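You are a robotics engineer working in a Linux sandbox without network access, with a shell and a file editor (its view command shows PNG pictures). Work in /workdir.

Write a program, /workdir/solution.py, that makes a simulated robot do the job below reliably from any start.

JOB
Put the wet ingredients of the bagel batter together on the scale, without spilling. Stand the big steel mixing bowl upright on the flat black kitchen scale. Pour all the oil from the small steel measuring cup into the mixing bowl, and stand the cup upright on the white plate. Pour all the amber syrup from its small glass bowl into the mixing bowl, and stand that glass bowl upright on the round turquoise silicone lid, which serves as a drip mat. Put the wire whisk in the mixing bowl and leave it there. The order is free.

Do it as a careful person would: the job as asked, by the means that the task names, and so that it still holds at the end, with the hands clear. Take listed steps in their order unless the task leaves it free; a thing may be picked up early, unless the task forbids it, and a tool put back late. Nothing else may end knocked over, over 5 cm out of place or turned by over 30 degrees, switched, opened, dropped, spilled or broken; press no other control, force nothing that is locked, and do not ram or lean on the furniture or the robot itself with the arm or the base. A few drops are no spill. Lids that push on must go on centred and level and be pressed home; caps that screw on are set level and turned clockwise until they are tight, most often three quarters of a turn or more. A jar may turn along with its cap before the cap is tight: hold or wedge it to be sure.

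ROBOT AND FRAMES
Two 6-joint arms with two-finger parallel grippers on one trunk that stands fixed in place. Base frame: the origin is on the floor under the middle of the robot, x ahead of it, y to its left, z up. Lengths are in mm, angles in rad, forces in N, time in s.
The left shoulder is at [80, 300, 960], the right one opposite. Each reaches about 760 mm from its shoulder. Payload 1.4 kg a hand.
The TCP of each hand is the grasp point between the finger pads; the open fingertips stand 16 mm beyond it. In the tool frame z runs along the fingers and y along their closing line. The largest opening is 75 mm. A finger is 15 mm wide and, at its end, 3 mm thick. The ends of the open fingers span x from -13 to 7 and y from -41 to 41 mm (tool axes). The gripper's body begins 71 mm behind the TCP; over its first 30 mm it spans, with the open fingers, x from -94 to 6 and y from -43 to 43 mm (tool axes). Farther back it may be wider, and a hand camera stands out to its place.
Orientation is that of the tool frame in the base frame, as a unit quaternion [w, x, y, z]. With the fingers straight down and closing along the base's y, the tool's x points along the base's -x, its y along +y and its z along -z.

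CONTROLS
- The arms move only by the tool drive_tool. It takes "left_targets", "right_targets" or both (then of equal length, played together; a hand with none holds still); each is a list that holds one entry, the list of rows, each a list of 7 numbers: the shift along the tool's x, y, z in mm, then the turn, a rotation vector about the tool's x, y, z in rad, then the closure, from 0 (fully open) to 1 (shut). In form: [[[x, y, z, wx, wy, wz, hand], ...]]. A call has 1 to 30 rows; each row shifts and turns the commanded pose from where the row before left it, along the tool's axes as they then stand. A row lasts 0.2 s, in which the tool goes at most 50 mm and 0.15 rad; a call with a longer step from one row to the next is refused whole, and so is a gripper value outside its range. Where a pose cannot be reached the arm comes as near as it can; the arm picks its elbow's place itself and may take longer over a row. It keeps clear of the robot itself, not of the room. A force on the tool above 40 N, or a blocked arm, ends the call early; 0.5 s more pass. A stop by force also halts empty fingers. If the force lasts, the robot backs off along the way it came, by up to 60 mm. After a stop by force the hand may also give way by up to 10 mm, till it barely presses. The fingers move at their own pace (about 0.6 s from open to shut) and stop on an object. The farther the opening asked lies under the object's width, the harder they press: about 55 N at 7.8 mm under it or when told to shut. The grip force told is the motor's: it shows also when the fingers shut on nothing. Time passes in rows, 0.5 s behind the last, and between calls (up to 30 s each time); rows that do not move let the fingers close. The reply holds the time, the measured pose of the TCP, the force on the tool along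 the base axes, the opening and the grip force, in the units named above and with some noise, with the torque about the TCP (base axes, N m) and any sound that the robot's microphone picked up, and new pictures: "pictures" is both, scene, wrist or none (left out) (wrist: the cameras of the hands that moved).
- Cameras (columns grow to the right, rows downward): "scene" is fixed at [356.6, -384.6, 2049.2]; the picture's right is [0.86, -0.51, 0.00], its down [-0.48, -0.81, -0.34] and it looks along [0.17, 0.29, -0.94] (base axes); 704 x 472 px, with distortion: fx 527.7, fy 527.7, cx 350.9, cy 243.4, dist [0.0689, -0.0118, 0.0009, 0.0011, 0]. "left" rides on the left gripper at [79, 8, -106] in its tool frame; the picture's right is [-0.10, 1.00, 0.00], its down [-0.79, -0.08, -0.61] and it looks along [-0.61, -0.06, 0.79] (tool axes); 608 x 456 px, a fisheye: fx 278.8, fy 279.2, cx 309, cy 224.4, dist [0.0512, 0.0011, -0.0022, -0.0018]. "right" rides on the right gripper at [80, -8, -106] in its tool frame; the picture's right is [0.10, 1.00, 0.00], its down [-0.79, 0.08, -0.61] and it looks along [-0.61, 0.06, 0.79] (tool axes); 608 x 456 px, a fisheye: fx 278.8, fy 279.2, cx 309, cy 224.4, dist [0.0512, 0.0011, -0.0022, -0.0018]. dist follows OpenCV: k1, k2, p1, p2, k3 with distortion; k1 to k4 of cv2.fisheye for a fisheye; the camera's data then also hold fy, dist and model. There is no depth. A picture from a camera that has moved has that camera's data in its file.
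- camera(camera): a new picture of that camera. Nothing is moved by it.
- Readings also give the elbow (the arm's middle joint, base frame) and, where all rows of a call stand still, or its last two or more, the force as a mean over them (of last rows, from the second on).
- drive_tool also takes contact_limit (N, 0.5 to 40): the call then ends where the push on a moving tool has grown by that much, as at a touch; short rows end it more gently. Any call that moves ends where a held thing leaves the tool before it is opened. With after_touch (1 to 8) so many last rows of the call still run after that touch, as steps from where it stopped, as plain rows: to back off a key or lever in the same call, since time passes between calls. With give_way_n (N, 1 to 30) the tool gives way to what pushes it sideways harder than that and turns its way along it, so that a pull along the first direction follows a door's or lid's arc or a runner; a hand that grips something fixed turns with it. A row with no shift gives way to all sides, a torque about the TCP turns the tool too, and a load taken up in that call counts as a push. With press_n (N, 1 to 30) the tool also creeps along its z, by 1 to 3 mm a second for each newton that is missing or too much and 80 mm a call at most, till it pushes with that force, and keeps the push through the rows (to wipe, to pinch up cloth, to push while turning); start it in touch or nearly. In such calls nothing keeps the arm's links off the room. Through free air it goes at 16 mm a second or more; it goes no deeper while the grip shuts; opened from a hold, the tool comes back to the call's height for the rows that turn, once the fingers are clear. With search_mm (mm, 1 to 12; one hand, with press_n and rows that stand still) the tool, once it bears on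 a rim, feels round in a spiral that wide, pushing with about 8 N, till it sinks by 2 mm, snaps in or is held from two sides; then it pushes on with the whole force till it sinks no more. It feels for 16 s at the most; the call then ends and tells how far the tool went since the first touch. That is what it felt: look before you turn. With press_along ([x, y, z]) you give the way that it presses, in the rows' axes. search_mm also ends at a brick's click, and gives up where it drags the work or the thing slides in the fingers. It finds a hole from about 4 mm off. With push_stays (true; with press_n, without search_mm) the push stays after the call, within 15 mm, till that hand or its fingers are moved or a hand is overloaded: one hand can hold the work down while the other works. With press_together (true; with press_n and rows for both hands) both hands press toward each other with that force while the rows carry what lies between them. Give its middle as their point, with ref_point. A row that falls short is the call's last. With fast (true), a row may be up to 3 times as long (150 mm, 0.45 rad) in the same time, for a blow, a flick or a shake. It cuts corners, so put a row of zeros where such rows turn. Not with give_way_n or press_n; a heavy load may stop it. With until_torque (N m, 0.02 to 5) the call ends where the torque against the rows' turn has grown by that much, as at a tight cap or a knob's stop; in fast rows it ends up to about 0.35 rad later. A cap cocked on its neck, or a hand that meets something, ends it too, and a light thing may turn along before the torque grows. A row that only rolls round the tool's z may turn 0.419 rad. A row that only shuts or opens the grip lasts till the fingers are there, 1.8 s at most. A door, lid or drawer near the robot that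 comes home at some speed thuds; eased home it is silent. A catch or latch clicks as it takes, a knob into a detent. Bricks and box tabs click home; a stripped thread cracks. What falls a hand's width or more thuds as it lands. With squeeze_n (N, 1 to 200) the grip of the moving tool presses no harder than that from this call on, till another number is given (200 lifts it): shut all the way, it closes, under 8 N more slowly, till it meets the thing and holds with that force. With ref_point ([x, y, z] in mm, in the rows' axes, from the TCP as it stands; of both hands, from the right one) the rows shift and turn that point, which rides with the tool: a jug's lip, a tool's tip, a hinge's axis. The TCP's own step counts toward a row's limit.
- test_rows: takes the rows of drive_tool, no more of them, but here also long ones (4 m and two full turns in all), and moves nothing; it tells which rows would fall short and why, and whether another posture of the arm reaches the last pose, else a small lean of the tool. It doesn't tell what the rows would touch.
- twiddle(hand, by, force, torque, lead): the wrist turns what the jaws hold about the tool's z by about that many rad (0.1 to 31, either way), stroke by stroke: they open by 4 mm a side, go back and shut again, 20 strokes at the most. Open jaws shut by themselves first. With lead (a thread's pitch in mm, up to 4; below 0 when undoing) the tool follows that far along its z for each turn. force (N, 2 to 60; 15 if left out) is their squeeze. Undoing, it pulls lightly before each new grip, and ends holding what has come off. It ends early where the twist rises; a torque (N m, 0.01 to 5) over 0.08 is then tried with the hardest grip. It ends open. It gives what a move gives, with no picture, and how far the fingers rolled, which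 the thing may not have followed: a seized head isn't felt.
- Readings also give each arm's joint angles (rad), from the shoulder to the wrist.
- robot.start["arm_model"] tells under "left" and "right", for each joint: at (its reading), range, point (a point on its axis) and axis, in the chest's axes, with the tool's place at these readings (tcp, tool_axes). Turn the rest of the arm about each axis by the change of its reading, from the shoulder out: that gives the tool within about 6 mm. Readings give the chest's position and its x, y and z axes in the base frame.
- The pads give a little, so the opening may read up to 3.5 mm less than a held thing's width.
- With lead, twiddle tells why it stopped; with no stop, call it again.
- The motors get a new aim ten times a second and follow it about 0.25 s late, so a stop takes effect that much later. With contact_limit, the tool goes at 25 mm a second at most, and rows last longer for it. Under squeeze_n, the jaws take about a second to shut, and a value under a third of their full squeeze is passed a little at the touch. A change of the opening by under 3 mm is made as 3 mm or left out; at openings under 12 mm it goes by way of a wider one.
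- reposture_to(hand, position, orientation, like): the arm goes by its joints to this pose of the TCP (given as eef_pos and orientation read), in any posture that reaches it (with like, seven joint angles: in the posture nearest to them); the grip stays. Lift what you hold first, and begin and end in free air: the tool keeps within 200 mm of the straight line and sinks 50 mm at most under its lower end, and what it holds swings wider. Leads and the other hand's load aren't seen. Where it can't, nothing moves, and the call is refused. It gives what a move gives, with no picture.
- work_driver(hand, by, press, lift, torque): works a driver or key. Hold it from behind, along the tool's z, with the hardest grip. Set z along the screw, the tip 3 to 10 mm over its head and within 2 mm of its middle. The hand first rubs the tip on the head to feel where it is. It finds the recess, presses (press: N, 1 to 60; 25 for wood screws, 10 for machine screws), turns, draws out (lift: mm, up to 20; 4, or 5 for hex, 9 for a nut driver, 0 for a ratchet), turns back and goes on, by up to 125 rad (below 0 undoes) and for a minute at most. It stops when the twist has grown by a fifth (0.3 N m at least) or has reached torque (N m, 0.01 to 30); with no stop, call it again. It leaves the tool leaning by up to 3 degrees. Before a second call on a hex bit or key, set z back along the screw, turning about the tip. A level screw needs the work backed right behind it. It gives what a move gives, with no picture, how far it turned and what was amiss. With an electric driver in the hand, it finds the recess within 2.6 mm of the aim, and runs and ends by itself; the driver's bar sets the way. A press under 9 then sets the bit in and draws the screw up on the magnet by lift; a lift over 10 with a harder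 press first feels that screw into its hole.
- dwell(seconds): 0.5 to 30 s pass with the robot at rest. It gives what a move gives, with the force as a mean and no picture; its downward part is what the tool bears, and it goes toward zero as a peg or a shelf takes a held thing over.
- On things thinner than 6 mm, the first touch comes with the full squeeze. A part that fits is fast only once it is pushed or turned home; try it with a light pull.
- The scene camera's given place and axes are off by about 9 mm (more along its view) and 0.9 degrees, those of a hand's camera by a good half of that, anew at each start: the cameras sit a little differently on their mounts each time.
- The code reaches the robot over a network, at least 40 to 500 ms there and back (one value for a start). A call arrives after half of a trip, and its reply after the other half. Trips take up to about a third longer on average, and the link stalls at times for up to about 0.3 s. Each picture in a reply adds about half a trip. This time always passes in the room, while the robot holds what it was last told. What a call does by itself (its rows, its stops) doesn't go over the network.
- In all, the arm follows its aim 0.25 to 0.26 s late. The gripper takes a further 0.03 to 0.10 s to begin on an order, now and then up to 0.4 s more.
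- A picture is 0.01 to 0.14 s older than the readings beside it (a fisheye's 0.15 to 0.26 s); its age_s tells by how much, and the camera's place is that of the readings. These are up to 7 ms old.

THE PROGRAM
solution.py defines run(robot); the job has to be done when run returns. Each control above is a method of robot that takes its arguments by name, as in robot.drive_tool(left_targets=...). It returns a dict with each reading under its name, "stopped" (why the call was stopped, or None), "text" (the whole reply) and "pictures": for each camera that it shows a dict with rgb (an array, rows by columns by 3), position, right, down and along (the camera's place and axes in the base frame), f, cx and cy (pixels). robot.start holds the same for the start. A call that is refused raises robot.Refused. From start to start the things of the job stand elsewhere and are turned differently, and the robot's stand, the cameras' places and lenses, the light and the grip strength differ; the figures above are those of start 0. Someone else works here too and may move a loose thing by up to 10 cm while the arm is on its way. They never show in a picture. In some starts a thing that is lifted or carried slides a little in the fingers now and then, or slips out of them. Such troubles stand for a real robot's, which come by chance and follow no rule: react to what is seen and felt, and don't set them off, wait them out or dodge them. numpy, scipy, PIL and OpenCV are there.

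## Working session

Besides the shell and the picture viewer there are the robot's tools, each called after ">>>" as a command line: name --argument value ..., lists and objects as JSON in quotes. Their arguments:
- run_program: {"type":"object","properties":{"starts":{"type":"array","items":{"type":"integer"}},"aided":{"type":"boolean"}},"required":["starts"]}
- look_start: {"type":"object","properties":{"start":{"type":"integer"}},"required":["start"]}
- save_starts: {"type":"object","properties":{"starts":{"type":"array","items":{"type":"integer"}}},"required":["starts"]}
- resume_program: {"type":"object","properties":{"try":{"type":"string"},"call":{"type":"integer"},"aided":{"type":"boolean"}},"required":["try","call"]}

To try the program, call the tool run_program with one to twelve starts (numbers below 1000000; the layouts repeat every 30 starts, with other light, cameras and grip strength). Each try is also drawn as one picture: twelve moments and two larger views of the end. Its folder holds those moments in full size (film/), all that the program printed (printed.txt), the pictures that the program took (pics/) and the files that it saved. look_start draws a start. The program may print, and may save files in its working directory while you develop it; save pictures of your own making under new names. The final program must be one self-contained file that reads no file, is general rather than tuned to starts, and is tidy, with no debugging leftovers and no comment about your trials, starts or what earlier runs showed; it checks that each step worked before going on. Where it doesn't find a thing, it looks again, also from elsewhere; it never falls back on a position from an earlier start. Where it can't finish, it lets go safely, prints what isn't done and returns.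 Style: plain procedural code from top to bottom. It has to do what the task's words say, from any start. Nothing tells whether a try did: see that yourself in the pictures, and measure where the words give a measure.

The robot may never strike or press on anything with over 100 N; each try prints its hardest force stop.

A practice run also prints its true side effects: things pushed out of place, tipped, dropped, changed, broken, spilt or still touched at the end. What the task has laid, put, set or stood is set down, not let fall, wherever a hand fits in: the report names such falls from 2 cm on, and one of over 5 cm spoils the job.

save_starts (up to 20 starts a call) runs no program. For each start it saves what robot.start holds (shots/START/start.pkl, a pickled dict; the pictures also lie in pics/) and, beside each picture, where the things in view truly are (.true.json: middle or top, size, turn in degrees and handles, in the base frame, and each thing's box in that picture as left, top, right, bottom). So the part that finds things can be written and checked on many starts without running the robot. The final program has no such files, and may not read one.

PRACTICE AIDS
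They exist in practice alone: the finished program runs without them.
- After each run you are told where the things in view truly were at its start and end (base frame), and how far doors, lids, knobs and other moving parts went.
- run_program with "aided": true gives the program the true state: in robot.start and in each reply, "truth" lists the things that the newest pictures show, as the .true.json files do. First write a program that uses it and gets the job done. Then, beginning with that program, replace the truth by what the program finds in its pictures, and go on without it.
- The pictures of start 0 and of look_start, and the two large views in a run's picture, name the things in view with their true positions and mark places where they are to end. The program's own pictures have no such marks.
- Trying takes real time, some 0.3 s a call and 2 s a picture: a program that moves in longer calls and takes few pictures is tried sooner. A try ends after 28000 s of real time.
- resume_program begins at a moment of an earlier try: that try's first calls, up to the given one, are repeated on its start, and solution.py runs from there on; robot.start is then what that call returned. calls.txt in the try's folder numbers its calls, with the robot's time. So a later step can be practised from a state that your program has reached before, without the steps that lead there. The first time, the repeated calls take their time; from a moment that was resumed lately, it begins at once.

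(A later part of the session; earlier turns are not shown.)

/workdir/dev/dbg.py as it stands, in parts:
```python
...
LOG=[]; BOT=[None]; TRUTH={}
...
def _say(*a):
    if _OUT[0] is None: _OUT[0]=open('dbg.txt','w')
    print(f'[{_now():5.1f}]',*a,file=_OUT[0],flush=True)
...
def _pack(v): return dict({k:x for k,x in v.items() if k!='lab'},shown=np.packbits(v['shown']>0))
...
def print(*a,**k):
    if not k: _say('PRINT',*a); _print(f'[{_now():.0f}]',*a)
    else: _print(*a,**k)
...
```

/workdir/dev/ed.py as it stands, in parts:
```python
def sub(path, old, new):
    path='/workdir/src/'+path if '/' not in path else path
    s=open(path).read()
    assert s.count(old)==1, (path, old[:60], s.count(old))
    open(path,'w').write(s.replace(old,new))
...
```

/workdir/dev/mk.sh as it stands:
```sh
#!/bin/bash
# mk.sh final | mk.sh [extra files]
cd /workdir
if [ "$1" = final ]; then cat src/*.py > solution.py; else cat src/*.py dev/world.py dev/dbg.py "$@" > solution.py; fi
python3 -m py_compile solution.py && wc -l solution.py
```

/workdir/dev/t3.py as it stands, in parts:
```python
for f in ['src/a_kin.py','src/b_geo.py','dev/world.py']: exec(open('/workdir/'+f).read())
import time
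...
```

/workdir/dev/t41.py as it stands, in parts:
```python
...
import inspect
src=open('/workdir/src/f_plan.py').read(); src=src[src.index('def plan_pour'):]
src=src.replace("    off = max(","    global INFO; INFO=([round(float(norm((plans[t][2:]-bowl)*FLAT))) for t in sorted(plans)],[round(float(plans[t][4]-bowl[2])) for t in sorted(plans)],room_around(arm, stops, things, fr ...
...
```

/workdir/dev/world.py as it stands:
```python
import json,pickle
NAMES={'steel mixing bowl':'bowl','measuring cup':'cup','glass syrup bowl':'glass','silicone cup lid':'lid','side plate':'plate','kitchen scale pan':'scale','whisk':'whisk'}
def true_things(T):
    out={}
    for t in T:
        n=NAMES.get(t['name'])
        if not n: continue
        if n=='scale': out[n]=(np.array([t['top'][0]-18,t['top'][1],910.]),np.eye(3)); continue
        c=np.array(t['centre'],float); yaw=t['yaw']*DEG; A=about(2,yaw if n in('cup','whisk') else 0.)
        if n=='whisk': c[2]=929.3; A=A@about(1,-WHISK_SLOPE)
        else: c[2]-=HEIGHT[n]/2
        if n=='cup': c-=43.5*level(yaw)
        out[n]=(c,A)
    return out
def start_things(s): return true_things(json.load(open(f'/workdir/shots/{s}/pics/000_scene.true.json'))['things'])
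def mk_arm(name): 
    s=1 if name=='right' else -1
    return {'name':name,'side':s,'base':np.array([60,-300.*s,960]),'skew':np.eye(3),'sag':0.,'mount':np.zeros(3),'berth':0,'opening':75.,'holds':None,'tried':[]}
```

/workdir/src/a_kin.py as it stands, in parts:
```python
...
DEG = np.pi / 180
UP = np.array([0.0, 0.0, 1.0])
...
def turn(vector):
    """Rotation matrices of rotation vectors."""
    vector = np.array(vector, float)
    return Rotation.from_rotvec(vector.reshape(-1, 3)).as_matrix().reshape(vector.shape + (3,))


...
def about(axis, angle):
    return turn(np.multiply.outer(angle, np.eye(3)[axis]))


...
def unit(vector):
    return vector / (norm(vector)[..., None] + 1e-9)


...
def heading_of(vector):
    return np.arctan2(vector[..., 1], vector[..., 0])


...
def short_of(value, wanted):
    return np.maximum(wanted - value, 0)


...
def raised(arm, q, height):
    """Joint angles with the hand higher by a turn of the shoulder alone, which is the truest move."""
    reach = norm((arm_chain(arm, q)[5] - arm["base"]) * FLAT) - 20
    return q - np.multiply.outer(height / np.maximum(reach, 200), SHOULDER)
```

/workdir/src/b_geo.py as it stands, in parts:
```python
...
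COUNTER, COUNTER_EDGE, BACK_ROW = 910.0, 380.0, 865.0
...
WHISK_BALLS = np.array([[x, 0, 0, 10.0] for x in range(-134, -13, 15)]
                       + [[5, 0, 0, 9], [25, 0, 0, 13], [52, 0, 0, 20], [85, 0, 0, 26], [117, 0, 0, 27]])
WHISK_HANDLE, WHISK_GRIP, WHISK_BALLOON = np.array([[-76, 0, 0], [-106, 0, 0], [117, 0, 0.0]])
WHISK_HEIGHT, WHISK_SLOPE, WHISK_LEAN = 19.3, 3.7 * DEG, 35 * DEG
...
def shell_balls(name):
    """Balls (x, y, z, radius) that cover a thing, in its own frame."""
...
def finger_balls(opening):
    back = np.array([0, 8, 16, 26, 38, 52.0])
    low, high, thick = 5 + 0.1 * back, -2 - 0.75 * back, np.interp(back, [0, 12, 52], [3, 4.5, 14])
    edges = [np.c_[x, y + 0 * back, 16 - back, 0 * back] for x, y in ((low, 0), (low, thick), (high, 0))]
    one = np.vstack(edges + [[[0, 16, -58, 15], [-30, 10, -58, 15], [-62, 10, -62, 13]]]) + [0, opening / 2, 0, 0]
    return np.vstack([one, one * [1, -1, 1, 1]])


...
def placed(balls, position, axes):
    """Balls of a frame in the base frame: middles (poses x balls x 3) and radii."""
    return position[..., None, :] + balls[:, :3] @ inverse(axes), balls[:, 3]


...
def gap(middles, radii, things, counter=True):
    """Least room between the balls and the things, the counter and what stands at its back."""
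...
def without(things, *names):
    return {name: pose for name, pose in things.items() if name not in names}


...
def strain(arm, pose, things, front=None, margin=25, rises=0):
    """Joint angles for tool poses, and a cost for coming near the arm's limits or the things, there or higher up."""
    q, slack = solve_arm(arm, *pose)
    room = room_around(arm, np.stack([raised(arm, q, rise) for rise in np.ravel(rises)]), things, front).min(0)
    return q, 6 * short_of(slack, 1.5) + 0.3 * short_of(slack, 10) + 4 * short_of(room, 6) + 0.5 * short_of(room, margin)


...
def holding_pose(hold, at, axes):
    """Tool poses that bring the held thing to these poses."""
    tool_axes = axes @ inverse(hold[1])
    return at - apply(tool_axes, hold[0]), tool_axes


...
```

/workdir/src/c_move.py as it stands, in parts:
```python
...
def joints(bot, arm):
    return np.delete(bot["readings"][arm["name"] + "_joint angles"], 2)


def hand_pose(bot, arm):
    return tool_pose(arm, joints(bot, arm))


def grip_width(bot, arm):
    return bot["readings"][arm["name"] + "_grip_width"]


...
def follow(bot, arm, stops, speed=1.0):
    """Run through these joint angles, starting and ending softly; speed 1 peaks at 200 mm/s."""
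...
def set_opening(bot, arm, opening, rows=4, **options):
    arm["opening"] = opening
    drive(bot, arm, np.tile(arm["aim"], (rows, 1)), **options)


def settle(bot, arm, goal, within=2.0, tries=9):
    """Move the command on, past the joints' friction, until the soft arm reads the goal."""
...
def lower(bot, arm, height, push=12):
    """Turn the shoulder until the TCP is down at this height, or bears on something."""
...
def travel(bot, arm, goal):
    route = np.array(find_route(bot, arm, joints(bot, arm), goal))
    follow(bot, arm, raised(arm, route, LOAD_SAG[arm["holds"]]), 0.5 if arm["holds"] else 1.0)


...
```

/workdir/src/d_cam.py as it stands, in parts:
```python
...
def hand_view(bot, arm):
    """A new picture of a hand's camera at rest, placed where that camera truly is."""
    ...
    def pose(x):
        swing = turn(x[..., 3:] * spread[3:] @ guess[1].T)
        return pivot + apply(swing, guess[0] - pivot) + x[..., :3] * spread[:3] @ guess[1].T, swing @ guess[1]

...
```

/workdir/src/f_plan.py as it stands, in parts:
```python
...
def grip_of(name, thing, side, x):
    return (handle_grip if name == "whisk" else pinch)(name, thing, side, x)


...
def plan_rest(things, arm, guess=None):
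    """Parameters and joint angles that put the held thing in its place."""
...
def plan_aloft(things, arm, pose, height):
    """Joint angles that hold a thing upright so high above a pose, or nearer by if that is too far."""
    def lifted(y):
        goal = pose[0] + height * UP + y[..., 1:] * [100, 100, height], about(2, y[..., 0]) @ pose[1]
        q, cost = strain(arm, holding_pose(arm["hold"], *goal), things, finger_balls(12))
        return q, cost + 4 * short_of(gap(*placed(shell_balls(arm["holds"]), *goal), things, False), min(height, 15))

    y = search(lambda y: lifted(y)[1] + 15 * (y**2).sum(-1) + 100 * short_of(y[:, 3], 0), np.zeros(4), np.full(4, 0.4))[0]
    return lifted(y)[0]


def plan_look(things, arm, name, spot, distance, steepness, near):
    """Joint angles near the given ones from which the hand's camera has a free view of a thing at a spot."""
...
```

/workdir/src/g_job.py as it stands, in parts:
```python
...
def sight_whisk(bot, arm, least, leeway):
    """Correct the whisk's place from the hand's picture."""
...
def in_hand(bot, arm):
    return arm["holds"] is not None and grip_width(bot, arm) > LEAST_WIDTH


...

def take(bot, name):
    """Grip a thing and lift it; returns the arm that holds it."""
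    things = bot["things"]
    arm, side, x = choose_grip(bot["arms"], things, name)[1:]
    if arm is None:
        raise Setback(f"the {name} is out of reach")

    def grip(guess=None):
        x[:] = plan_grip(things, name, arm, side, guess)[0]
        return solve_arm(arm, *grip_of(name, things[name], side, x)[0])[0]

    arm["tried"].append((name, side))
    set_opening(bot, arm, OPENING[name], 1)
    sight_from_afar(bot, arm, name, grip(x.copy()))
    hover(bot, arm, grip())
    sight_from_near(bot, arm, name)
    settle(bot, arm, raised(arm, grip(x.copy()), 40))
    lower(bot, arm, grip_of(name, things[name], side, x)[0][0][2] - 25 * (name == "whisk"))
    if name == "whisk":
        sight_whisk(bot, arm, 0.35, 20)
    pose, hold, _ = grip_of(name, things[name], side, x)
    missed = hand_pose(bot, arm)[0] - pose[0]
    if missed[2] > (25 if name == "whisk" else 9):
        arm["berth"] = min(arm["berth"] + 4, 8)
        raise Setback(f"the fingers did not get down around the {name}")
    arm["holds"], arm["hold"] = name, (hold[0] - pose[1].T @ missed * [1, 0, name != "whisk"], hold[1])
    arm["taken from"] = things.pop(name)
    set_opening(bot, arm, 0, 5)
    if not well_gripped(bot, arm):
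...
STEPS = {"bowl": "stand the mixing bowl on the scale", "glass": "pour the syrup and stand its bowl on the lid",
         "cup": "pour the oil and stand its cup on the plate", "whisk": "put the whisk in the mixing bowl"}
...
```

View /workdir/dev/m0.png

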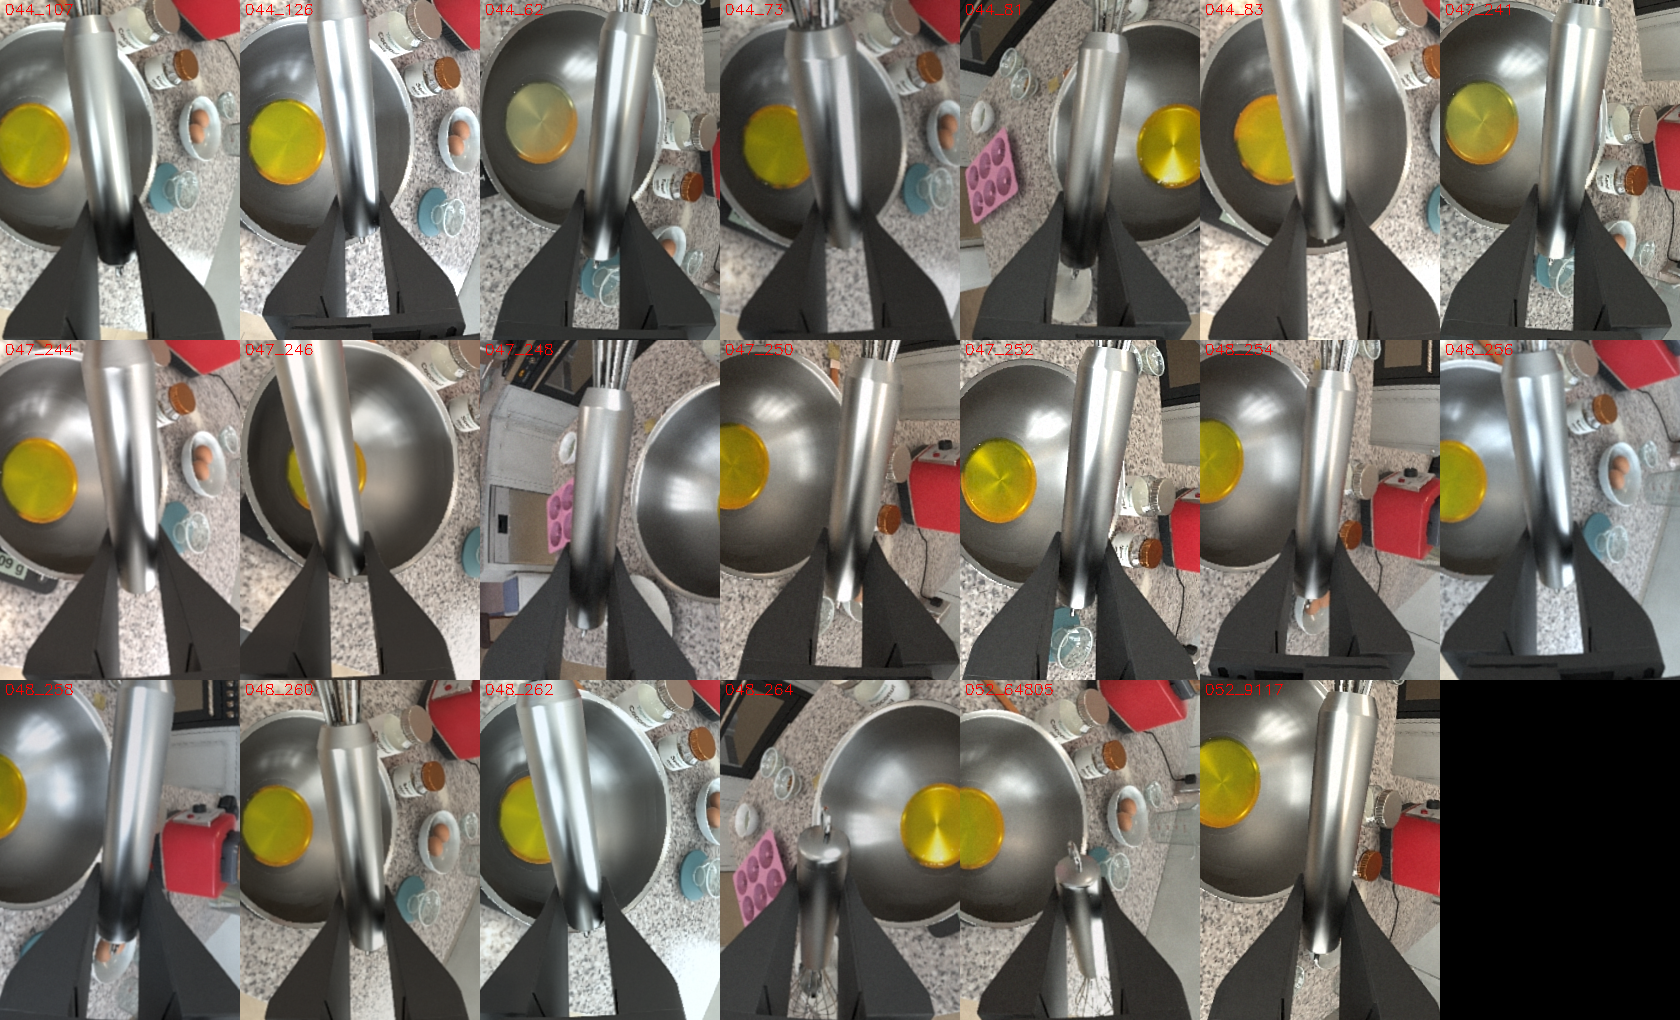

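```bash
cd /workdir; cat dev/t85.py; cat dev/ed.py; cat dev/show.sh; nproc; cat runs/053_start307/printed.txt | head -30; ls runs/053_start307
```

```text
exec(open('/workdir/dev/lib.py').read())
def final_things(s):
    T=start_things(s)
    for n in ('bowl','glass','cup'): T[n]=(seat_of(T,n),T[n][1] if n!='cup' else about(2,-0.3))
    return T
def leaning_whisk(bowl, heading, roll=0.0):
    axes = about(2, heading) @ about(1, LEAN) @ about(0, roll)
    return bowl + OFF * level(heading) + 33 * UP - axes @ WHISK_BALLOON, axes
for gx,OFF,LEAN,op in eval(sys.argv[1]):
    WHISK_GRIP=np.array([gx,0,0.]); LEAN*=DEG; OPENING['whisk']=op
    print('== grip',gx,OFF,LEAN/DEG,op)
    for s in (0,1,4,5,6,7,11,17,18,20):
        T=final_things(s); arms=[mk_arm('left'),mk_arm('right')]
        c,arm,side,x=choose_grip(arms,T,'whisk')
        if arm is None: print(s,'none'); continue
        pose,hold,_=grip_of('whisk',T['whisk'],side,x); rest=rest_of('whisk',T,x[5:])[0]; rp=holding_pose(hold,*rest)
        q,sl=solve_arm(arm,*rp); q0,sl0=solve_arm(arm,*pose); B={'bowl':T['bowl']}
        f=lambda q,o:gap(*placed(finger_balls(o),*tool_pose(arm,q[None])),B,False)[0]
        a=lambda q:gap(*arm_balls(arm,q[None]),B,False)[0]
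        print(s,f"cost {c:.0f}",arm['name'],side,'slant,roll',(x[:2]/DEG).round(),'rest',((x[5:7]/DEG+180)%360-180).round(),f"grip: slack {sl0:.0f} arm {a(q0):.0f} | rest: slack {sl:.0f} fingers {f(q,op):.0f} arm {a(q):.0f}",flush=True)
def sub(path, old, new):
    path='/workdir/src/'+path if '/' not in path else path
    s=open(path).read()
    assert s.count(old)==1, (path, old[:60], s.count(old))
    open(path,'w').write(s.replace(old,new))
def cut(path, start, end, new):
    path='/workdir/src/'+path if '/' not in path else path
    s=open(path).read(); i=s.index(start); j=s.index(end,i) if end else len(s)
    open(path,'w').write(s[:i]+new+s[j:])
#!/bin/bash
# show.sh RUN START [from] [to]
grep -a "^\[" /workdir/runs/$(printf %03d $1)_start$2/dbg.txt | cut -c1-185 | awk -v a=${3:-0} -v b=${4:-9999} '/^\[/{t=substr($0,2,index($0,"]")-2)+0} t>=a&&t<=b' | awk '/CHECK/{c=1;next} /find/{if(c||/NONE/)print; c=0; next} / rim /{next} {print}' | grep -v "PARK\|mount" | sed "s/'foot_top_z'//; s/err before/eb/"
2
Setback: the bowl has been moved
Setback: the bowl has been moved
Setback: the bowl does not show where it was
Setback: the bowl does not show where it was
Setback: the bowl does not show where it was
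Setback: the bowl does not show where it was
Setback: the bowl does not show where it was
Setback: the bowl does not show where it was
Not done: stand the mixing bowl on the scale
Not done: pour the syrup and stand its bowl on the lid
Not done: put the whisk in the mixing bowl
calls.txt
film
film.png
pics
printed.txt
solution.py
```

```bash
cd /workdir; python3 - <<'E'
exec(open('/workdir/dev/lib.py').read())
for s in range(30):
    T=start_things(s); w=T['whisk']; e=lambda x:(w[0]+w[1]@[x,0,0])[:2].round()
    P,r=placed(WHISK_BALLS,*w); best=0
    gaps=[round(gap(P+[dx,0,0],r,without(T,'whisk'),False)) for dx in (0,20,40)]
    print(s,'rear',e(-134),'balloon',e(117),'yaw',round(heading_of(w[1][:,0])/DEG),'gaps',gaps,'scale',T['scale'][0][:2])
E
```

```text
0 rear [432. 153.] balloon [410. -96.] yaw -95 gaps [51, 31, 11] scale [610. -60.]
1 rear [ 440. -284.] balloon [440. -33.] yaw 90 gaps [23, 4, -15] scale [ 610. -160.]
2 rear [ 440. -284.] balloon [440. -33.] yaw 90 gaps [23, 4, -15] scale [ 610. -160.]Traceback (most recent call last):
  File "<stdin>", line 3, in <module>
  File "<string>", line 15, in start_things
FileNotFoundError: [Errno 2] No such file or directory: '/workdir/shots/3/pics/000_scene.true.json'
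```

```bash
cd /workdir; ls shots; python3 - <<'E'
exec(open('/workdir/dev/lib.py').read())
seen=set()
for s in sorted(map(int,os.listdir('shots'))):
    if s%30 in seen: continue
    try: T=start_things(s)
    except Exception: continue
    seen.add(s%30); w=T['whisk']; e=lambda x:(w[0]+w[1]@[x,0,0])[:2].round()
    P,r=placed(WHISK_BALLS,*w); best=0
    gaps=[round(gap(P+[dx,0,0],r,without(T,'whisk','bowl','cup','glass'),False)) for dx in (0,20,40)]
    print(s%30,s,'rear',e(-134),'balloon',e(117),'yaw',round(heading_of(w[1][:,0])/DEG),'gaps',gaps,'scale',T['scale'][0][:2])
E
grep -a -i -A12 "whisk" runs/053_start306/calls.txt | head -5; ls runs/053_start306
```

```text
0
1
10
100
101
102
103
104
105
106
107
108
109
11
110
111
112
113
114
115
116
117
118
119
12
120
121
122
124
125
126
127
128
129
13
130
131
132
133
134
135
136
137
138
139
14
15
16
17
18
19
2
20
21
22
23
24
25
26
27
28
29
30
31
32
34
35
36
37
38
39
4
5
6
62
7
8
9
0 0 rear [432. 153.] balloon [410. -96.] yaw -95 gaps [51, 31, 11] scale [610. -60.]
1 1 rear [ 440. -284.] balloon [440. -33.] yaw 90 gaps [23, 4, -15] scale [ 610. -160.]
2 2 rear [ 440. -284.] balloon [440. -33.] yaw 90 gaps [23, 4, -15] scale [ 610. -160.]
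4 4 rear [440. -84.] balloon [440. 167.] yaw 90 gaps [23, 4, -15] scale [610.  40.]
5 5 rear [399. 158.] balloon [447. -88.] yaw -79 gaps [22, 3, -16] scale [610.  40.]
6 6 rear [440. -34.] balloon [440. 217.] yaw 90 gaps [23, 4, -15] scale [610.  90.]
7 7 rear [ 419. -152.] balloon [406.  99.] yaw 93 gaps [60, 40, 20] scale [610. -60.]
8 8 rear [440. -84.] balloon [440. 167.] yaw 90 gaps [23, 4, -15] scale [610.  40.]
9 9 rear [440. -84.] balloon [440. 167.] yaw 90 gaps [23, 4, -15] scale [610.  40.]
10 10 rear [ 440. -284.] balloon [440. -33.] yaw 90 gaps [23, 4, -15] scale [ 610. -160.]
11 11 rear [ 440. -184.] balloon [440.  67.] yaw 90 gaps [23, 4, -15] scale [610. -60.]
12 12 rear [ 440. -184.] balloon [440.  67.] yaw 90 gaps [23, 4, -15] scale [610. -60.]
13 13 rear [440. -84.] balloon [440. 167.] yaw 90 gaps [23, 4, -15] scale [610.  40.]
14 14 rear [ 440. -184.] balloon [440.  67.] yaw 90 gaps [23, 4, -15] scale [610. -60.]
15 15 rear [440. -84.] balloon [440. 167.] yaw 90 gaps [23, 4, -15] scale [610.  40.]
16 16 rear [440. -34.] balloon [440. 217.] yaw 90 gaps [23, 4, -15] scale [610.  90.]
17 17 rear [411. 165.] balloon [420. -86.] yaw -88 gaps [44, 24, 5] scale [610.  40.]
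18 18 rear [ 440. -134.] balloon [440. 117.] yaw 90 gaps [23, 4, -15] scale [610. -10.]
19 19 rear [ 440. -184.] balloon [440.  67.] yaw 90 gaps [23, 4, -15] scale [610. -60.]
20 20 rear [440.  16.] balloon [440. 267.] yaw 90 gaps [23, 4, -15] scale [610. 140.]
21 21 rear [440. -84.] balloon [440. 167.] yaw 90 gaps [23, 4, -15] scale [610.  40.]
22 22 rear [440. -84.] balloon [440. 167.] yaw 90 gaps [23, 4, -15] scale [610.  40.]
23 23 rear [440. -84.] balloon [440. 167.] yaw 90 gaps [23, 4, -15] scale [610.  40.]
24 24 rear [ 440. -184.] balloon [440.  67.] yaw 90 gaps [23, 4, -15] scale [610. -60.]
25 25 rear [ 440. -184.] balloon [440.  67.] yaw 90 gaps [23, 4, -15] scale [610. -60.]
26 26 rear [ 440. -284.] balloon [440. -33.] yaw 90 gaps [23, 4, -15] scale [ 610. -160.]
27 27 rear [ 440. -184.] balloon [440.  67.] yaw 90 gaps [23, 4, -15] scale [610. -60.]
28 28 rear [440. -84.] balloon [440. 167.] yaw 90 gaps [23, 4, -15] scale [610.  40.]
29 29 rear [440. -84.] balloon [440. 167.] yaw 90 gaps [23, 4, -15] scale [610.  40.]
calls.txt
film
film.png
pics
printed.txt
solution.py
```

```bash
cd /workdir; timeout 500 python3 dev/t85.py "[(-106,32,35,56),(-94,32,35,56)]"
```

```text
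== grip -106 32 35.0 56
0 cost 16 left -1 slant,roll [ 1. -2.] rest [ 29. -52.] grip: slack 15 arm 158 | rest: slack 10 fingers 34 arm 40
1 cost 14 right -1 slant,roll [ 3. -2.] rest [ 93. -37.] grip: slack 21 arm 37 | rest: slack 10 fingers 35 arm 50
4 cost 18 left -1 slant,roll [23. -6.] rest [ 57. -34.] grip: slack 10 arm 51 | rest: slack 10 fingers 24 arm 43
5 cost 16 left 1 slant,roll [-14.   1.] rest [-95.  44.] grip: slack 32 arm 46 | rest: slack 10 fingers 24 arm 31
6 cost 15 left -1 slant,roll [14. -4.] rest [ 58. -35.] grip: slack 10 arm 46 | rest: slack 10 fingers 32 arm 53
7 cost 15 right -1 slant,roll [ 2. -2.] rest [ 94. -42.] grip: slack 11 arm 26 | rest: slack 10 fingers 34 arm 42
11 cost 15 right -1 slant,roll [ 1. -2.] rest [ 93. -42.] grip: slack 14 arm 32 | rest: slack 10 fingers 35 arm 43
17 cost 15 left -1 slant,roll [-2. -2.] rest [ 42. -44.] grip: slack 10 arm 46 | rest: slack 10 fingers 35 arm 58
18 cost 16 right -1 slant,roll [-6. -1.] rest [ 90. -47.] grip: slack 10 arm 39 | rest: slack 10 fingers 35 arm 47
20 cost 14 left -1 slant,roll [ 8. -3.] rest [ 63. -35.] grip: slack 10 arm 42 | rest: slack 10 fingers 34 arm 60
== grip -94 32 35.0 56
0 cost 17 left -1 slant,roll [-4.  2.] rest [-94.  52.] grip: slack 15 arm 158 | rest: slack 10 fingers 23 arm 26
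1 cost 14 right -1 slant,roll [ 1. -1.] rest [ 93. -37.] grip: slack 21 arm 31 | rest: slack 10 fingers 23 arm 48
4 cost 20 right -1 slant,roll [-6. -1.] rest [ 90. -51.] grip: slack 2 arm 28 | rest: slack 10 fingers 23 arm 33
5 cost 20 left 1 slant,roll [-15.  -2.] rest [ 45. -43.] grip: slack 28 arm 34 | rest: slack 10 fingers 18 arm 26
6 cost 16 left -1 slant,roll [11. -5.] rest [ 57. -34.] grip: slack 10 arm 47 | rest: slack 10 fingers 22 arm 49
7 cost 15 right -1 slant,roll [-2. -2.] rest [ 93. -42.] grip: slack 11 arm 26 | rest: slack 11 fingers 23 arm 41
11 cost 15 right -1 slant,roll [-2. -2.] rest [ 93. -42.] grip: slack 13 arm 28 | rest: slack 10 fingers 23 arm 41
17 cost 16 left -1 slant,roll [-5. -3.] rest [ 42. -43.] grip: slack 9 arm 40 | rest: slack 10 fingers 23 arm 56
18 cost 17 right -1 slant,roll [-5. -1.] rest [ 90. -47.] grip: slack 8 arm 30 | rest: slack 10 fingers 23 arm 40
20 cost 15 left -1 slant,roll [ 6. -4.] rest [ 64. -34.] grip: slack 10 arm 43 | rest: slack 10 fingers 23 arm 55
```

```bash
cd /workdir; python3 - <<'E'
exec(open('dev/ed.py').read())
sub('b_geo.py','[-106, 0, 0]','[-95, 0, 0]')
sub('g_job.py','''    settle(bot, arm, raised(arm, grip(x.copy()), 40))
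    lower(bot, arm, grip_of(name, things[name], side, x)[0][0][2] - 25 * (name == "whisk"))
    if name == "whisk":
        sight_whisk(bot, arm, 0.35, 20)
''','''    settle(bot, arm, raised(arm, grip(x.copy()), 40))
    (straddle_handle if name == "whisk" else lower)(bot, arm, grip_of(name, things[name], side, x)[0][0][2])
''')
sub('g_job.py','''def take(bot, name):''','''def straddle_handle(bot, arm, height):
    """Rest the fingertips lightly on the counter beside the whisk's handle. They narrow first, to keep off the counter's edge."""
    lower(bot, arm, height + 9)
    sight_whisk(bot, arm, 0.35, 20)
    set_opening(bot, arm, 30)
    follow(bot, arm, raised(arm, arm["aim"], -20), 0.2)
    follow(bot, arm, joints(bot, arm), 0.3)


def take(bot, name):''')
sub('f_plan.py','''    """Joint angles that hold a thing upright so high above a pose, or nearer by if that is too far."""
    def lifted(y):
        goal = pose[0] + height * UP + y[..., 1:] * [100, 100, height], about(2, y[..., 0]) @ pose[1]
        q, cost = strain(arm, holding_pose(arm["hold"], *goal), things, finger_balls(12))
        return q, cost + 4 * short_of(gap(*placed(shell_balls(arm["holds"]), *goal), things, False), min(height, 15))
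''','''    """Joint angles that hold a thing so high above a pose, or nearer by if that is too far. The whisk is kept from the counter's edge."""
    def lifted(y):
        goal = pose[0] + height * UP + y[..., 1:] * [100, 100, height], about(2, y[..., 0]) @ pose[1]
        q, cost = strain(arm, holding_pose(arm["hold"], *goal), things, finger_balls(12))
        middles, radii = placed(shell_balls(arm["holds"]), *goal)
        brink = short_of(middles[..., 0].min(-1), COUNTER_EDGE + 60) * (arm["holds"] == "whisk")
        return q, cost + 0.3 * brink + 4 * short_of(gap(middles, radii, things, False), np.clip(height, 8, 15))
''')
E
cat > dev/p4.py <<'E'


# ======== probe: pictures of the held whisk at known pivots
for _k in ('bowl','glass','cup'): STEPS.pop(_k)
def true_hold(bot,arm):
    t=[t for t in TRUTH['raw'] if t['name']=='whisk']
    if not t: return None
    c,h=np.array(t[0]['centre'],float),np.array(t[0]['handles'][0],float); p,A=hand_pose(bot,arm)
    return (c-p)@A,unit(c-h)@A
def snap(bot,arm,tag):
    v=hand_view(bot,arm); th=true_hold(bot,arm)
    LOG.append({'kind':'held','tag':tag,'view':_pack(v),'arm':dict(arm),'readings':{k:x for k,x in bot['readings'].items() if k!='pictures'},'true':th})
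    if th is not None: _say('SNAP',tag,'w',grip_width(bot,arm),'pivot true',round(np.arctan2(th[1][2],abs(th[1][0]))/DEG),'plan',round(np.arctan2(arm['hold'][1][2,0],abs(arm['hold'][1][0,0]))/DEG),'TCP along',round(-th[0]@th[1]),'axis at z',(th[0]-th[1]*th[0][0]/th[1][0]).round())
    return th
def deliver(bot,arm):
    h0=arm['hold']; things=bot['things']; snap(bot,arm,'lift')
    for h in (0,45,95,150):
        if h:
            q=plan_aloft(things,dict(arm,hold=h0),arm['taken from'],h); travel(bot,arm,raised(arm,q,25)); settle(bot,arm,q,5)
            set_opening(bot,arm,0,12,squeeze_n=9); set_opening(bot,arm,0,8,squeeze_n=200)
            follow(bot,arm,raised(arm,arm['aim'],60),0.35)
            th=snap(bot,arm,f'up{h}')
            if not in_hand(bot,arm): break
            if th is not None:
                S=turn(unit(np.cross(h0[1][:,0],th[1]))*np.arccos(min(1,h0[1][:,0]@th[1]))); arm['hold']=(th[0],S@h0[1])
        at=things['bowl'][0]; keep=arm['aim']
        travel(bot,arm,plan_look(things,arm,'bowl',at+125*UP,318,54,raised(arm,plan_rest(things,arm)[1],90))); snap(bot,arm,f'look{h}')
        travel(bot,arm,keep)
    raise SystemExit
_run2=run
def run(robot):
    try: _run2(robot)
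    except SystemExit: pass
E
dev/mk.sh dev/p4.py
```

```text
1577 solution.py
```

>>> run_program --starts '[5,7,17,4,6,11]' --aided true

```text
start 5: the program ran to its end; ended at 183 s after 82 calls; force stops 0; side effects: whisk is still touched; picture: runs/062_start5/film.png
truly, at the start (base frame, mm): steel mixing bowl middle [486.0, -289.0, 972.0], turned 10.0 degrees; kitchen scale pan top [628.0, 40.0, 928.0], turned -90.0 degrees; measuring cup middle [732.0, 260.0, 936.0], turned 0.0 degrees; side plate middle [485.0, 362.0, 920.0], turned 150.0 degrees; glass syrup bowl middle [802.0, -104.0, 935.0], turned -173.0 degrees; silicone cup lid middle [722.0, -278.0, 920.0], turned 98.0 degrees; whisk middle [425.0, 27.0, 937.0], turned -79.0 degrees; kitchen scale tare button middle [524.0, -15.0, 929.0], slid to -0.0 (shut 0.0, open 2.0); kitchen scale middle [610.0, 40.0, 919.0], turned -90.0 degrees; baking unit top drawer middle [609.0, 350.0, 723.0], slid to 0.0 (shut 0.0, open 380.0)
truly, at the end (base frame, mm): steel mixing bowl middle [486.0, -289.0, 972.0], turned 10.0 degrees; kitchen scale pan top [628.0, 40.0, 928.0], turned -90.0 degrees; measuring cup middle [732.0, 260.0, 936.0], turned 0.0 degrees; side plate middle [485.0, 362.0, 920.0], turned 150.0 degrees; glass syrup bowl middle [802.0, -104.0, 935.0], turned -173.0 degrees; silicone cup lid middle [722.0, -278.0, 920.0], turned 98.0 degrees; whisk middle [375.0, -77.0, 1129.0], turned -82.0 degrees; kitchen scale tare button middle [524.0, -15.0, 929.0], slid to -0.0 (shut 0.0, open 2.0); kitchen scale middle [610.0, 40.0, 919.0], turned -90.0 degrees
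truly, parts that move: kitchen scale tare button slides from 0 (shut) to 2 (open) mm: -0 at the start, -0 to -0 on the way, -0 at the end; baking unit top drawer slides from 0 (shut) to 380 (open) mm: 0 at the start, 0 to 0 on the way, 0 at the end

start 7: the program ran to its end; ended at 174 s after 63 calls; force stops 0; side effects: whisk is still touched; picture: runs/062_start7/film.png
truly, at the start (base frame, mm): steel mixing bowl middle [510.0, -320.0, 972.0], turned -90.0 degrees; kitchen scale pan top [628.0, -60.0, 928.0], turned -90.0 degrees; measuring cup middle [732.0, 160.0, 936.0], turned 0.0 degrees; side plate middle [491.0, 325.0, 920.0], turned -32.0 degrees; glass syrup bowl middle [801.0, -219.0, 935.0], turned -14.0 degrees; silicone cup lid middle [720.0, -350.0, 920.0], turned -90.0 degrees; whisk middle [412.0, -18.0, 937.0], turned 93.0 degrees; baking unit top drawer middle [609.0, 250.0, 723.0], slid to 0.0 (shut 0.0, open 380.0)
truly, at the end (base frame, mm): steel mixing bowl middle [510.0, -320.0, 972.0], turned -90.0 degrees; kitchen scale pan top [628.0, -60.0, 928.0], turned -90.0 degrees; measuring cup middle [732.0, 160.0, 936.0], turned 0.0 degrees; side plate middle [491.0, 325.0, 920.0], turned -32.0 degrees; glass syrup bowl middle [801.0, -219.0, 935.0], turned -14.0 degrees; silicone cup lid middle [720.0, -350.0, 920.0], turned -90.0 degrees; whisk middle [383.0, -86.0, 1081.0], turned 93.0 degrees; kitchen scale tare button middle [524.0, -115.0, 929.0], slid to -0.0 (shut 0.0, open 2.0); kitchen scale middle [610.0, -60.0, 919.0], turned -90.0 degrees; bowl cupboard drawer middle [609.0, -375.0, 734.0], slid to 0.0 (shut 0.0, open 380.0)
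truly, parts that move: baking unit top drawer slides from 0 (shut) to 380 (open) mm: 0 at the start, 0 to 0 on the way, 0 at the end; kitchen scale tare button slides from 0 (shut) to 2 (open) mm: -0 at the start, -0 to -0 on the way, -0 at the end; bowl cupboard drawer slides from 0 (shut) to 380 (open) mm: 0 at the start, 0 to 0 on the way, 0 at the end

start 17: the program ran to its end; ended at 285 s after 79 calls; force stops 0; side effects: whisk is still touched; picture: runs/062_start17/film.png
truly, at the start (base frame, mm): steel mixing bowl middle [479.0, -290.0, 972.0], turned -93.0 degrees; kitchen scale pan top [628.0, 40.0, 928.0], turned -90.0 degrees; measuring cup middle [732.0, 260.0, 936.0], turned 0.0 degrees; side plate middle [476.0, 347.0, 920.0], turned 7.0 degrees; glass syrup bowl middle [751.0, -107.0, 935.0], turned 8.0 degrees; silicone cup lid middle [710.0, -268.0, 920.0], turned -52.0 degrees; whisk middle [416.0, 31.0, 937.0], turned -88.0 degrees; kitchen scale tare button middle [524.0, -15.0, 929.0], slid to -0.0 (shut 0.0, open 2.0); kitchen scale middle [610.0, 40.0, 919.0], turned -90.0 degrees; baking unit top drawer middle [609.0, 350.0, 723.0], slid to 0.0 (shut 0.0, open 380.0)
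truly, at the end (base frame, mm): steel mixing bowl middle [479.0, -290.0, 972.0], turned -93.0 degrees; kitchen scale pan top [628.0, 40.0, 928.0], turned -90.0 degrees; measuring cup middle [732.0, 260.0, 936.0], turned 0.0 degrees; side plate middle [476.0, 347.0, 920.0], turned 7.0 degrees; glass syrup bowl middle [751.0, -107.0, 935.0], turned 8.0 degrees; silicone cup lid middle [710.0, -268.0, 920.0], turned -52.0 degrees; whisk middle [413.0, 57.0, 1100.0], turned -80.0 degrees; kitchen scale tare button middle [524.0, -15.0, 929.0], slid to -0.0 (shut 0.0, open 2.0); kitchen scale middle [610.0, 40.0, 919.0], turned -90.0 degrees
truly, parts that move: kitchen scale tare button slides from 0 (shut) to 2 (open) mm: -0 at the start, -0 to -0 on the way, -0 at the end; baking unit top drawer slides from 0 (shut) to 380 (open) mm: 0 at the start, 0 to 0 on the way, 0 at the end

start 4: the program ran to its end; ended at 150 s after 64 calls; force stops 0; side effects: whisk is still touched; picture: runs/062_start4/film.png
truly, at the start (base frame, mm): steel mixing bowl middle [510.0, -220.0, 972.0], turned -90.0 degrees; kitchen scale pan top [628.0, 40.0, 928.0], turned -90.0 degrees; measuring cup middle [732.0, 260.0, 936.0], turned 0.0 degrees; side plate middle [480.0, 415.0, 920.0], turned -82.0 degrees; glass syrup bowl middle [788.0, -106.0, 935.0], turned 5.0 degrees; silicone cup lid middle [715.0, -274.0, 920.0], turned -8.0 degrees; whisk middle [440.0, 50.0, 937.0], turned 90.0 degrees; baking unit top drawer middle [609.0, 350.0, 723.0], slid to 0.0 (shut 0.0, open 380.0); bowl cupboard drawer middle [609.0, -275.0, 734.0], slid to 0.0 (shut 0.0, open 380.0); kitchen scale tare button middle [524.0, -15.0, 929.0], slid to -0.0 (shut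 0.0, open 2.0); kitchen scale middle [610.0, 40.0, 919.0], turned -90.0 degrees
truly, at the end (base frame, mm): steel mixing bowl middle [522.0, -224.0, 972.0], turned -97.0 degrees; kitchen scale pan top [628.0, 40.0, 928.0], turned -90.0 degrees; measuring cup middle [732.0, 260.0, 936.0], turned 0.0 degrees; side plate middle [480.0, 415.0, 920.0], turned -82.0 degrees; glass syrup bowl middle [788.0, -106.0, 935.0], turned 5.0 degrees; silicone cup lid middle [715.0, -274.0, 920.0], turned -8.0 degrees; whisk middle [405.0, -82.0, 1127.0], turned 118.0 degrees; kitchen scale tare button middle [524.0, -15.0, 929.0], slid to -0.0 (shut 0.0, open 2.0); kitchen scale middle [610.0, 40.0, 919.0], turned -90.0 degrees
truly, parts that move: baking unit top drawer slides from 0 (shut) to 380 (open) mm: 0 at the start, 0 to 0 on the way, 0 at the end; bowl cupboard drawer slides from 0 (shut) to 380 (open) mm: 0 at the start, 0 to 0 on the way, 0 at the end; kitchen scale tare button slides from 0 (shut) to 2 (open) mm: -0 at the start, -0 to -0 on the way, -0 at the end

start 6: the program ran to its end; ended at 157 s after 63 calls; force stops 0; side effects: whisk is still touched; picture: runs/062_start6/film.png
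truly, at the start (base frame, mm): steel mixing bowl middle [510.0, -170.0, 972.0], turned -90.0 degrees; kitchen scale pan top [628.0, 90.0, 928.0], turned -90.0 degrees; measuring cup middle [732.0, 310.0, 936.0], turned 0.0 degrees; side plate middle [500.0, 426.0, 920.0], turned -32.0 degrees; glass syrup bowl middle [712.0, -66.0, 935.0], turned 107.0 degrees; silicone cup lid middle [709.0, -277.0, 920.0], turned 90.0 degrees; whisk middle [440.0, 100.0, 937.0], turned 90.0 degrees; kitchen scale tare button middle [524.0, 35.0, 929.0], slid to -0.0 (shut 0.0, open 2.0); baking unit top drawer middle [609.0, 400.0, 723.0], slid to 0.0 (shut 0.0, open 380.0); kitchen scale middle [610.0, 90.0, 919.0], turned -90.0 degrees; bowl cupboard drawer middle [609.0, -225.0, 734.0], slid to 0.0 (shut 0.0, open 380.0)
truly, at the end (base frame, mm): steel mixing bowl middle [513.0, -169.0, 972.0], turned -94.0 degrees; kitchen scale pan top [628.0, 90.0, 928.0], turned -90.0 degrees; measuring cup middle [732.0, 310.0, 936.0], turned 0.0 degrees; side plate middle [500.0, 426.0, 920.0], turned -32.0 degrees; glass syrup bowl middle [712.0, -66.0, 935.0], turned 107.0 degrees; silicone cup lid middle [709.0, -277.0, 920.0], turned 90.0 degrees; whisk middle [417.0, -17.0, 1161.0], turned 114.0 degrees; kitchen scale tare button middle [524.0, 35.0, 929.0], slid to -0.0 (shut 0.0, open 2.0); kitchen scale middle [610.0, 90.0, 919.0], turned -90.0 degrees
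truly, parts that move: kitchen scale tare button slides from 0 (shut) to 2 (open) mm: -0 at the start, -0 to -0 on the way, -0 at the end; baking unit top drawer slides from 0 (shut) to 380 (open) mm: 0 at the start, 0 to 0 on the way, 0 at the end; bowl cupboard drawer slides from 0 (shut) to 380 (open) mm: 0 at the start, 0 to 0 on the way, 0 at the end

start 11: the program ran to its end; ended at 151 s after 62 calls; force stops 0; side effects: whisk is still touched; picture: runs/062_start11/film.png
truly, at the start (base frame, mm): steel mixing bowl middle [510.0, -320.0, 972.0], turned -90.0 degrees; kitchen scale pan top [628.0, -60.0, 928.0], turned -90.0 degrees; measuring cup middle [732.0, 160.0, 936.0], turned 0.0 degrees; side plate middle [507.0, 274.0, 920.0], turned 69.0 degrees; glass syrup bowl middle [796.0, -171.0, 935.0], turned 33.0 degrees; silicone cup lid middle [712.0, -359.0, 920.0], turned 92.0 degrees; whisk middle [440.0, -50.0, 937.0], turned 90.0 degrees; baking unit top drawer middle [609.0, 250.0, 723.0], slid to 0.0 (shut 0.0, open 380.0)
truly, at the end (base frame, mm): steel mixing bowl middle [512.0, -321.0, 972.0], turned -92.0 degrees; kitchen scale pan top [628.0, -60.0, 928.0], turned -90.0 degrees; measuring cup middle [732.0, 160.0, 936.0], turned 0.0 degrees; side plate middle [507.0, 274.0, 920.0], turned 69.0 degrees; glass syrup bowl middle [796.0, -171.0, 935.0], turned 33.0 degrees; silicone cup lid middle [712.0, -359.0, 920.0], turned 92.0 degrees; whisk middle [407.0, -150.0, 1145.0], turned 134.0 degrees; kitchen scale tare button middle [524.0, -115.0, 929.0], slid to -0.0 (shut 0.0, open 2.0); kitchen scale middle [610.0, -60.0, 919.0], turned -90.0 degrees
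truly, parts that move: baking unit top drawer slides from 0 (shut) to 380 (open) mm: 0 at the start, 0 to 0 on the way, 0 at the end; kitchen scale tare button slides from 0 (shut) to 2 (open) mm: -0 at the start, -0 to -0 on the way, -0 at the end; bowl cupboard drawer slides from 0 (shut) to 380 (open) mm: 0 at the start, 0 to 0 on the way, 0 at the end
```

```bash
cd /workdir; for s in 5 7 17 4 6 11; do echo == $s; grep -a "SNAP\|handle\|lower\|GRIP\|PRINT\|STOP\|TRUE MOVE" runs/062_start$s/dbg.txt | cut -c1-150; done
```

```text
== 5
[ 16.6] GRIP whisk 12.4 right 1 [ 19.  -0.  34. -34.]
[ 41.3]   handle 0.57 shift [-12.  -6.] err [ 1. -3.]
[ 56.4]   handle 0.57 shift [ 1. -1.] err [ 2. -4.]
[ 72.9]   lower 5 calls, left -3.0 lag 3.7
[ 73.7]   handle 0.41 shift [1. 4.] err [ 2. -1.]
[ 84.5] SNAP lift w 19.8 pivot true -29 plan -23 TCP along -89 axis at z [ 0. -0.  5.]
[ 94.3] SNAP look0 w 19.8 pivot true -27 plan -23 TCP along -87 axis at z [0. 1. 1.]
[113.9] SNAP up45 w 19.5 pivot true -32 plan -23 TCP along -90 axis at z [0. 1. 6.]
[123.6] SNAP look45 w 19.5 pivot true -29 plan -32 TCP along -87 axis at z [ 0.  1. -1.]
[144.1] SNAP up95 w 19.5 pivot true -31 plan -32 TCP along -90 axis at z [0. 1. 6.]
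[151.7] SNAP look95 w 19.5 pivot true -28 plan -31 TCP along -87 axis at z [0. 1. 1.]
[170.4] SNAP up150 w 19.5 pivot true -28 plan -31 TCP along -89 axis at z [ 0. -1.  4.]
[177.4] SNAP look150 w 19.5 pivot true -27 plan -28 TCP along -88 axis at z [ 0.  1. -0.]
== 7
[ 18.5] GRIP whisk 8.0 right 1 [13. -3. 28. -4.]
[ 45.2]   handle 0.64 shift [-16.   3.] err [-8. -0.]
[ 52.8]   handle 0.68 shift [ 5. -4.] err [-3. -5.]
[ 62.0]   lower 3 calls, left -0.7 lag 2.8
[ 62.9]   handle 0.49 shift [ 1. -3.] err [-2. -8.]
[ 74.8] SNAP lift w 19.5 pivot true -22 plan -16 TCP along -98 axis at z [0. 3. 8.]
[ 82.6] SNAP look0 w 19.5 pivot true -20 plan -16 TCP along -97 axis at z [ 0. -4. -5.]
[110.9] SNAP up45 w 19.5 pivot true -22 plan -16 TCP along -98 axis at z [0. 2. 6.]
[118.3] SNAP look45 w 19.5 pivot true -19 plan -22 TCP along -96 axis at z [ 0. -3. -5.]
[139.6] SNAP up95 w 19.5 pivot true -20 plan -22 TCP along -99 axis at z [ 0. -2.  3.]
[145.3] SNAP look95 w 19.5 pivot true -20 plan -20 TCP along -95 axis at z [ 0. -3. -3.]
[163.9] SNAP up150 w 19.5 pivot true -21 plan -20 TCP along -98 axis at z [0. 2. 6.]
[169.8] SNAP look150 w 19.5 pivot true -20 plan -21 TCP along -96 axis at z [ 0. -2. -4.]
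== 17
[ 24.5] GRIP whisk 10.3 left -1 [ -3.  -2.  32. -68.]
[ 50.5]   handle 0.68 shift [16. -4.] err [6. 3.]
[ 57.6]   handle 0.60 shift [ 1. -3.] err [ 7. -0.]
[ 65.7]   lower 3 calls, left -0.9 lag 1.7
[ 66.8]   handle 0.46 shift [-2.  3.] err [4. 2.]
[ 78.4] SNAP lift w 19.5 pivot true 1 plan 7 TCP along -94 axis at z [0. 4. 7.]
[ 99.9] SNAP look0 w 19.5 pivot true 2 plan 7 TCP along -89 axis at z [  0. -10.  14.]
[133.5] SNAP up45 w 19.5 pivot true 2 plan 7 TCP along -92 axis at z [0. 4. 8.]
[154.9] SNAP look45 w 19.5 pivot true 2 plan 2 TCP along -93 axis at z [  0. -12.  14.]
[189.1] SNAP up95 w 19.5 pivot true 2 plan 2 TCP along -92 axis at z [0. 3. 8.]
[210.7] SNAP look95 w 19.5 pivot true 2 plan 2 TCP along -94 axis at z [  0. -13.  15.]
[243.5] SNAP up150 w 19.5 pivot true 2 plan 2 TCP along -93 axis at z [0. 4. 9.]
[265.0] SNAP look150 w 19.5 pivot true 2 plan 2 TCP along -94 axis at z [  0. -13.  13.]
== 4
[ 16.8] GRIP whisk 18.7 right 1 [ 20. -12.  -8. -12.]
[ 42.8]   handle 0.62 shift [ 25. -14.] err [ 7. -6.]
[ 50.2]   handle 0.69 shift [ 2. -0.] err [ 9. -7.]
[ 61.2]   lower 4 calls, left -0.0 lag 3.4
[ 62.0]   handle 0.41 shift [ 5. -2.] err [14. -8.]
[ 72.6] SNAP lift w 19.6 pivot true -20 plan -15 TCP along -86 axis at z [ 0.  4. 12.]
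[ 79.8] SNAP look0 w 19.6 pivot true -22 plan -15 TCP along -92 axis at z [ 0.  3. 15.]
[ 95.2]   ** TRUE MOVE bowl [ 9. -3.  4.] to [ 519. -223.  914.] {'yaw': -96.0, 'tilt': 5, 'foot_top_z': [897.0, 1056.0]}
[ 96.0] SNAP up45 w 19.6 pivot true -20 plan -15 TCP along -86 axis at z [ 0.  3. 12.]
[101.7]   ** TRUE MOVE bowl [-4.  4. -4.] to [ 515. -219.  910.] {'yaw': -95.0, 'tilt': 0, 'foot_top_z': [910.0, 1035.0]}
[102.4] SNAP look45 w 19.6 pivot true -22 plan -20 TCP along -92 axis at z [ 0.  2. 13.]
[120.0]   ** TRUE MOVE bowl [ 7. -5.  0.] to [ 522. -224.  910.] {'yaw': -97.0, 'tilt': 0, 'foot_top_z': [910.0, 1035.0]}
[120.8] SNAP up95 w 19.6 pivot true -21 plan -20 TCP along -87 axis at z [ 0.  5. 13.]
[126.0] SNAP look95 w 19.6 pivot true -22 plan -21 TCP along -92 axis at z [ 0.  3. 13.]
[142.3] SNAP up150 w 19.6 pivot true -21 plan -21 TCP along -90 axis at z [ 0.  4. 11.]
[147.0] SNAP look150 w 19.6 pivot true -22 plan -21 TCP along -93 axis at z [ 0.  3. 14.]
== 6
[ 17.8] GRIP whisk 32.4 right 1 [ 16. -22.  24. -49.]
[ 45.0]   handle 0.62 shift [-6.  2.] err [-10.   1.]
[ 52.1]   handle 0.72 shift [ 0. -4.] err [-10.  -3.]
[ 63.7]   lower 8 calls, left 1.4 lag 16.3
[ 64.6]   handle 0.46 shift [9. 2.] err [-1. -1.]
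[ 75.9] SNAP lift w 19.7 pivot true -25 plan -18 TCP along -104 axis at z [ 0.  4. 13.]
[ 83.8] SNAP look0 w 19.7 pivot true -25 plan -18 TCP along -104 axis at z [ 0. -3.  9.]
[101.1] SNAP up45 w 19.7 pivot true -25 plan -18 TCP along -104 axis at z [ 0.  5. 14.]
[107.9] SNAP look45 w 19.7 pivot true -24 plan -25 TCP along -104 axis at z [ 0. -3.  8.]
[125.3]   ** TRUE MOVE bowl [4. 2. 0.] to [ 513. -169.  910.] {'yaw': -94.0, 'tilt': 0, 'foot_top_z': [910.0, 1035.0]}
[126.2] SNAP up95 w 19.7 pivot true -25 plan -25 TCP along -104 axis at z [ 0.  1. 13.]
[131.7] SNAP look95 w 19.7 pivot true -25 plan -25 TCP along -104 axis at z [ 0. -4.  8.]
[148.1] SNAP up150 w 19.7 pivot true -24 plan -25 TCP along -104 axis at z [ 0. -0. 10.]
[153.6] SNAP look150 w 19.7 pivot true -24 plan -24 TCP along -103 axis at z [ 0. -3.  7.]
== 11
[ 16.3] GRIP whisk 12.7 right 1 [22. -7.  1.  5.]
[ 43.6]   handle 0.70 shift [ 8. -5.] err [ 6. -0.]
[ 50.7]   handle 0.69 shift [-2. -3.] err [ 4. -4.]
[ 59.0]   lower 4 calls, left 0.5 lag 4.7
[ 59.8]   handle 0.44 shift [5. 1.] err [ 8. -3.]
[ 70.8] SNAP lift w 19.6 pivot true -29 plan -22 TCP along -92 axis at z [-0.  1.  7.]
[ 77.5] SNAP look0 w 19.6 pivot true -30 plan -22 TCP along -94 axis at z [ 0.  2. 11.]
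[ 94.7]   ** TRUE MOVE bowl [ 3. -5.  4.] to [ 513. -325.  914.] {'yaw': -90.0, 'tilt': 5, 'foot_top_z': [900.0, 1052.0]}
[ 95.5] SNAP up45 w 19.6 pivot true -29 plan -22 TCP along -92 axis at z [0. 0. 7.]
[101.4]   ** TRUE MOVE bowl [-3.  4. -4.] to [ 510. -321.  910.] {'yaw': -90.0, 'tilt': 0, 'foot_top_z': [910.0, 1035.0]}
[102.2] SNAP look45 w 19.6 pivot true -30 plan -29 TCP along -95 axis at z [ 0.  1. 10.]
[122.2] SNAP up95 w 19.6 pivot true -29 plan -29 TCP along -92 axis at z [0. 3. 9.]
[127.5] SNAP look95 w 19.6 pivot true -30 plan -29 TCP along -96 axis at z [ 0.  1. 10.]
[144.0] SNAP up150 w 19.6 pivot true -30 plan -29 TCP along -93 axis at z [ 0.  2. 10.]
[148.5] SNAP look150 w 19.6 pivot true -30 plan -30 TCP along -95 axis at z [ 0.  1. 10.]
```

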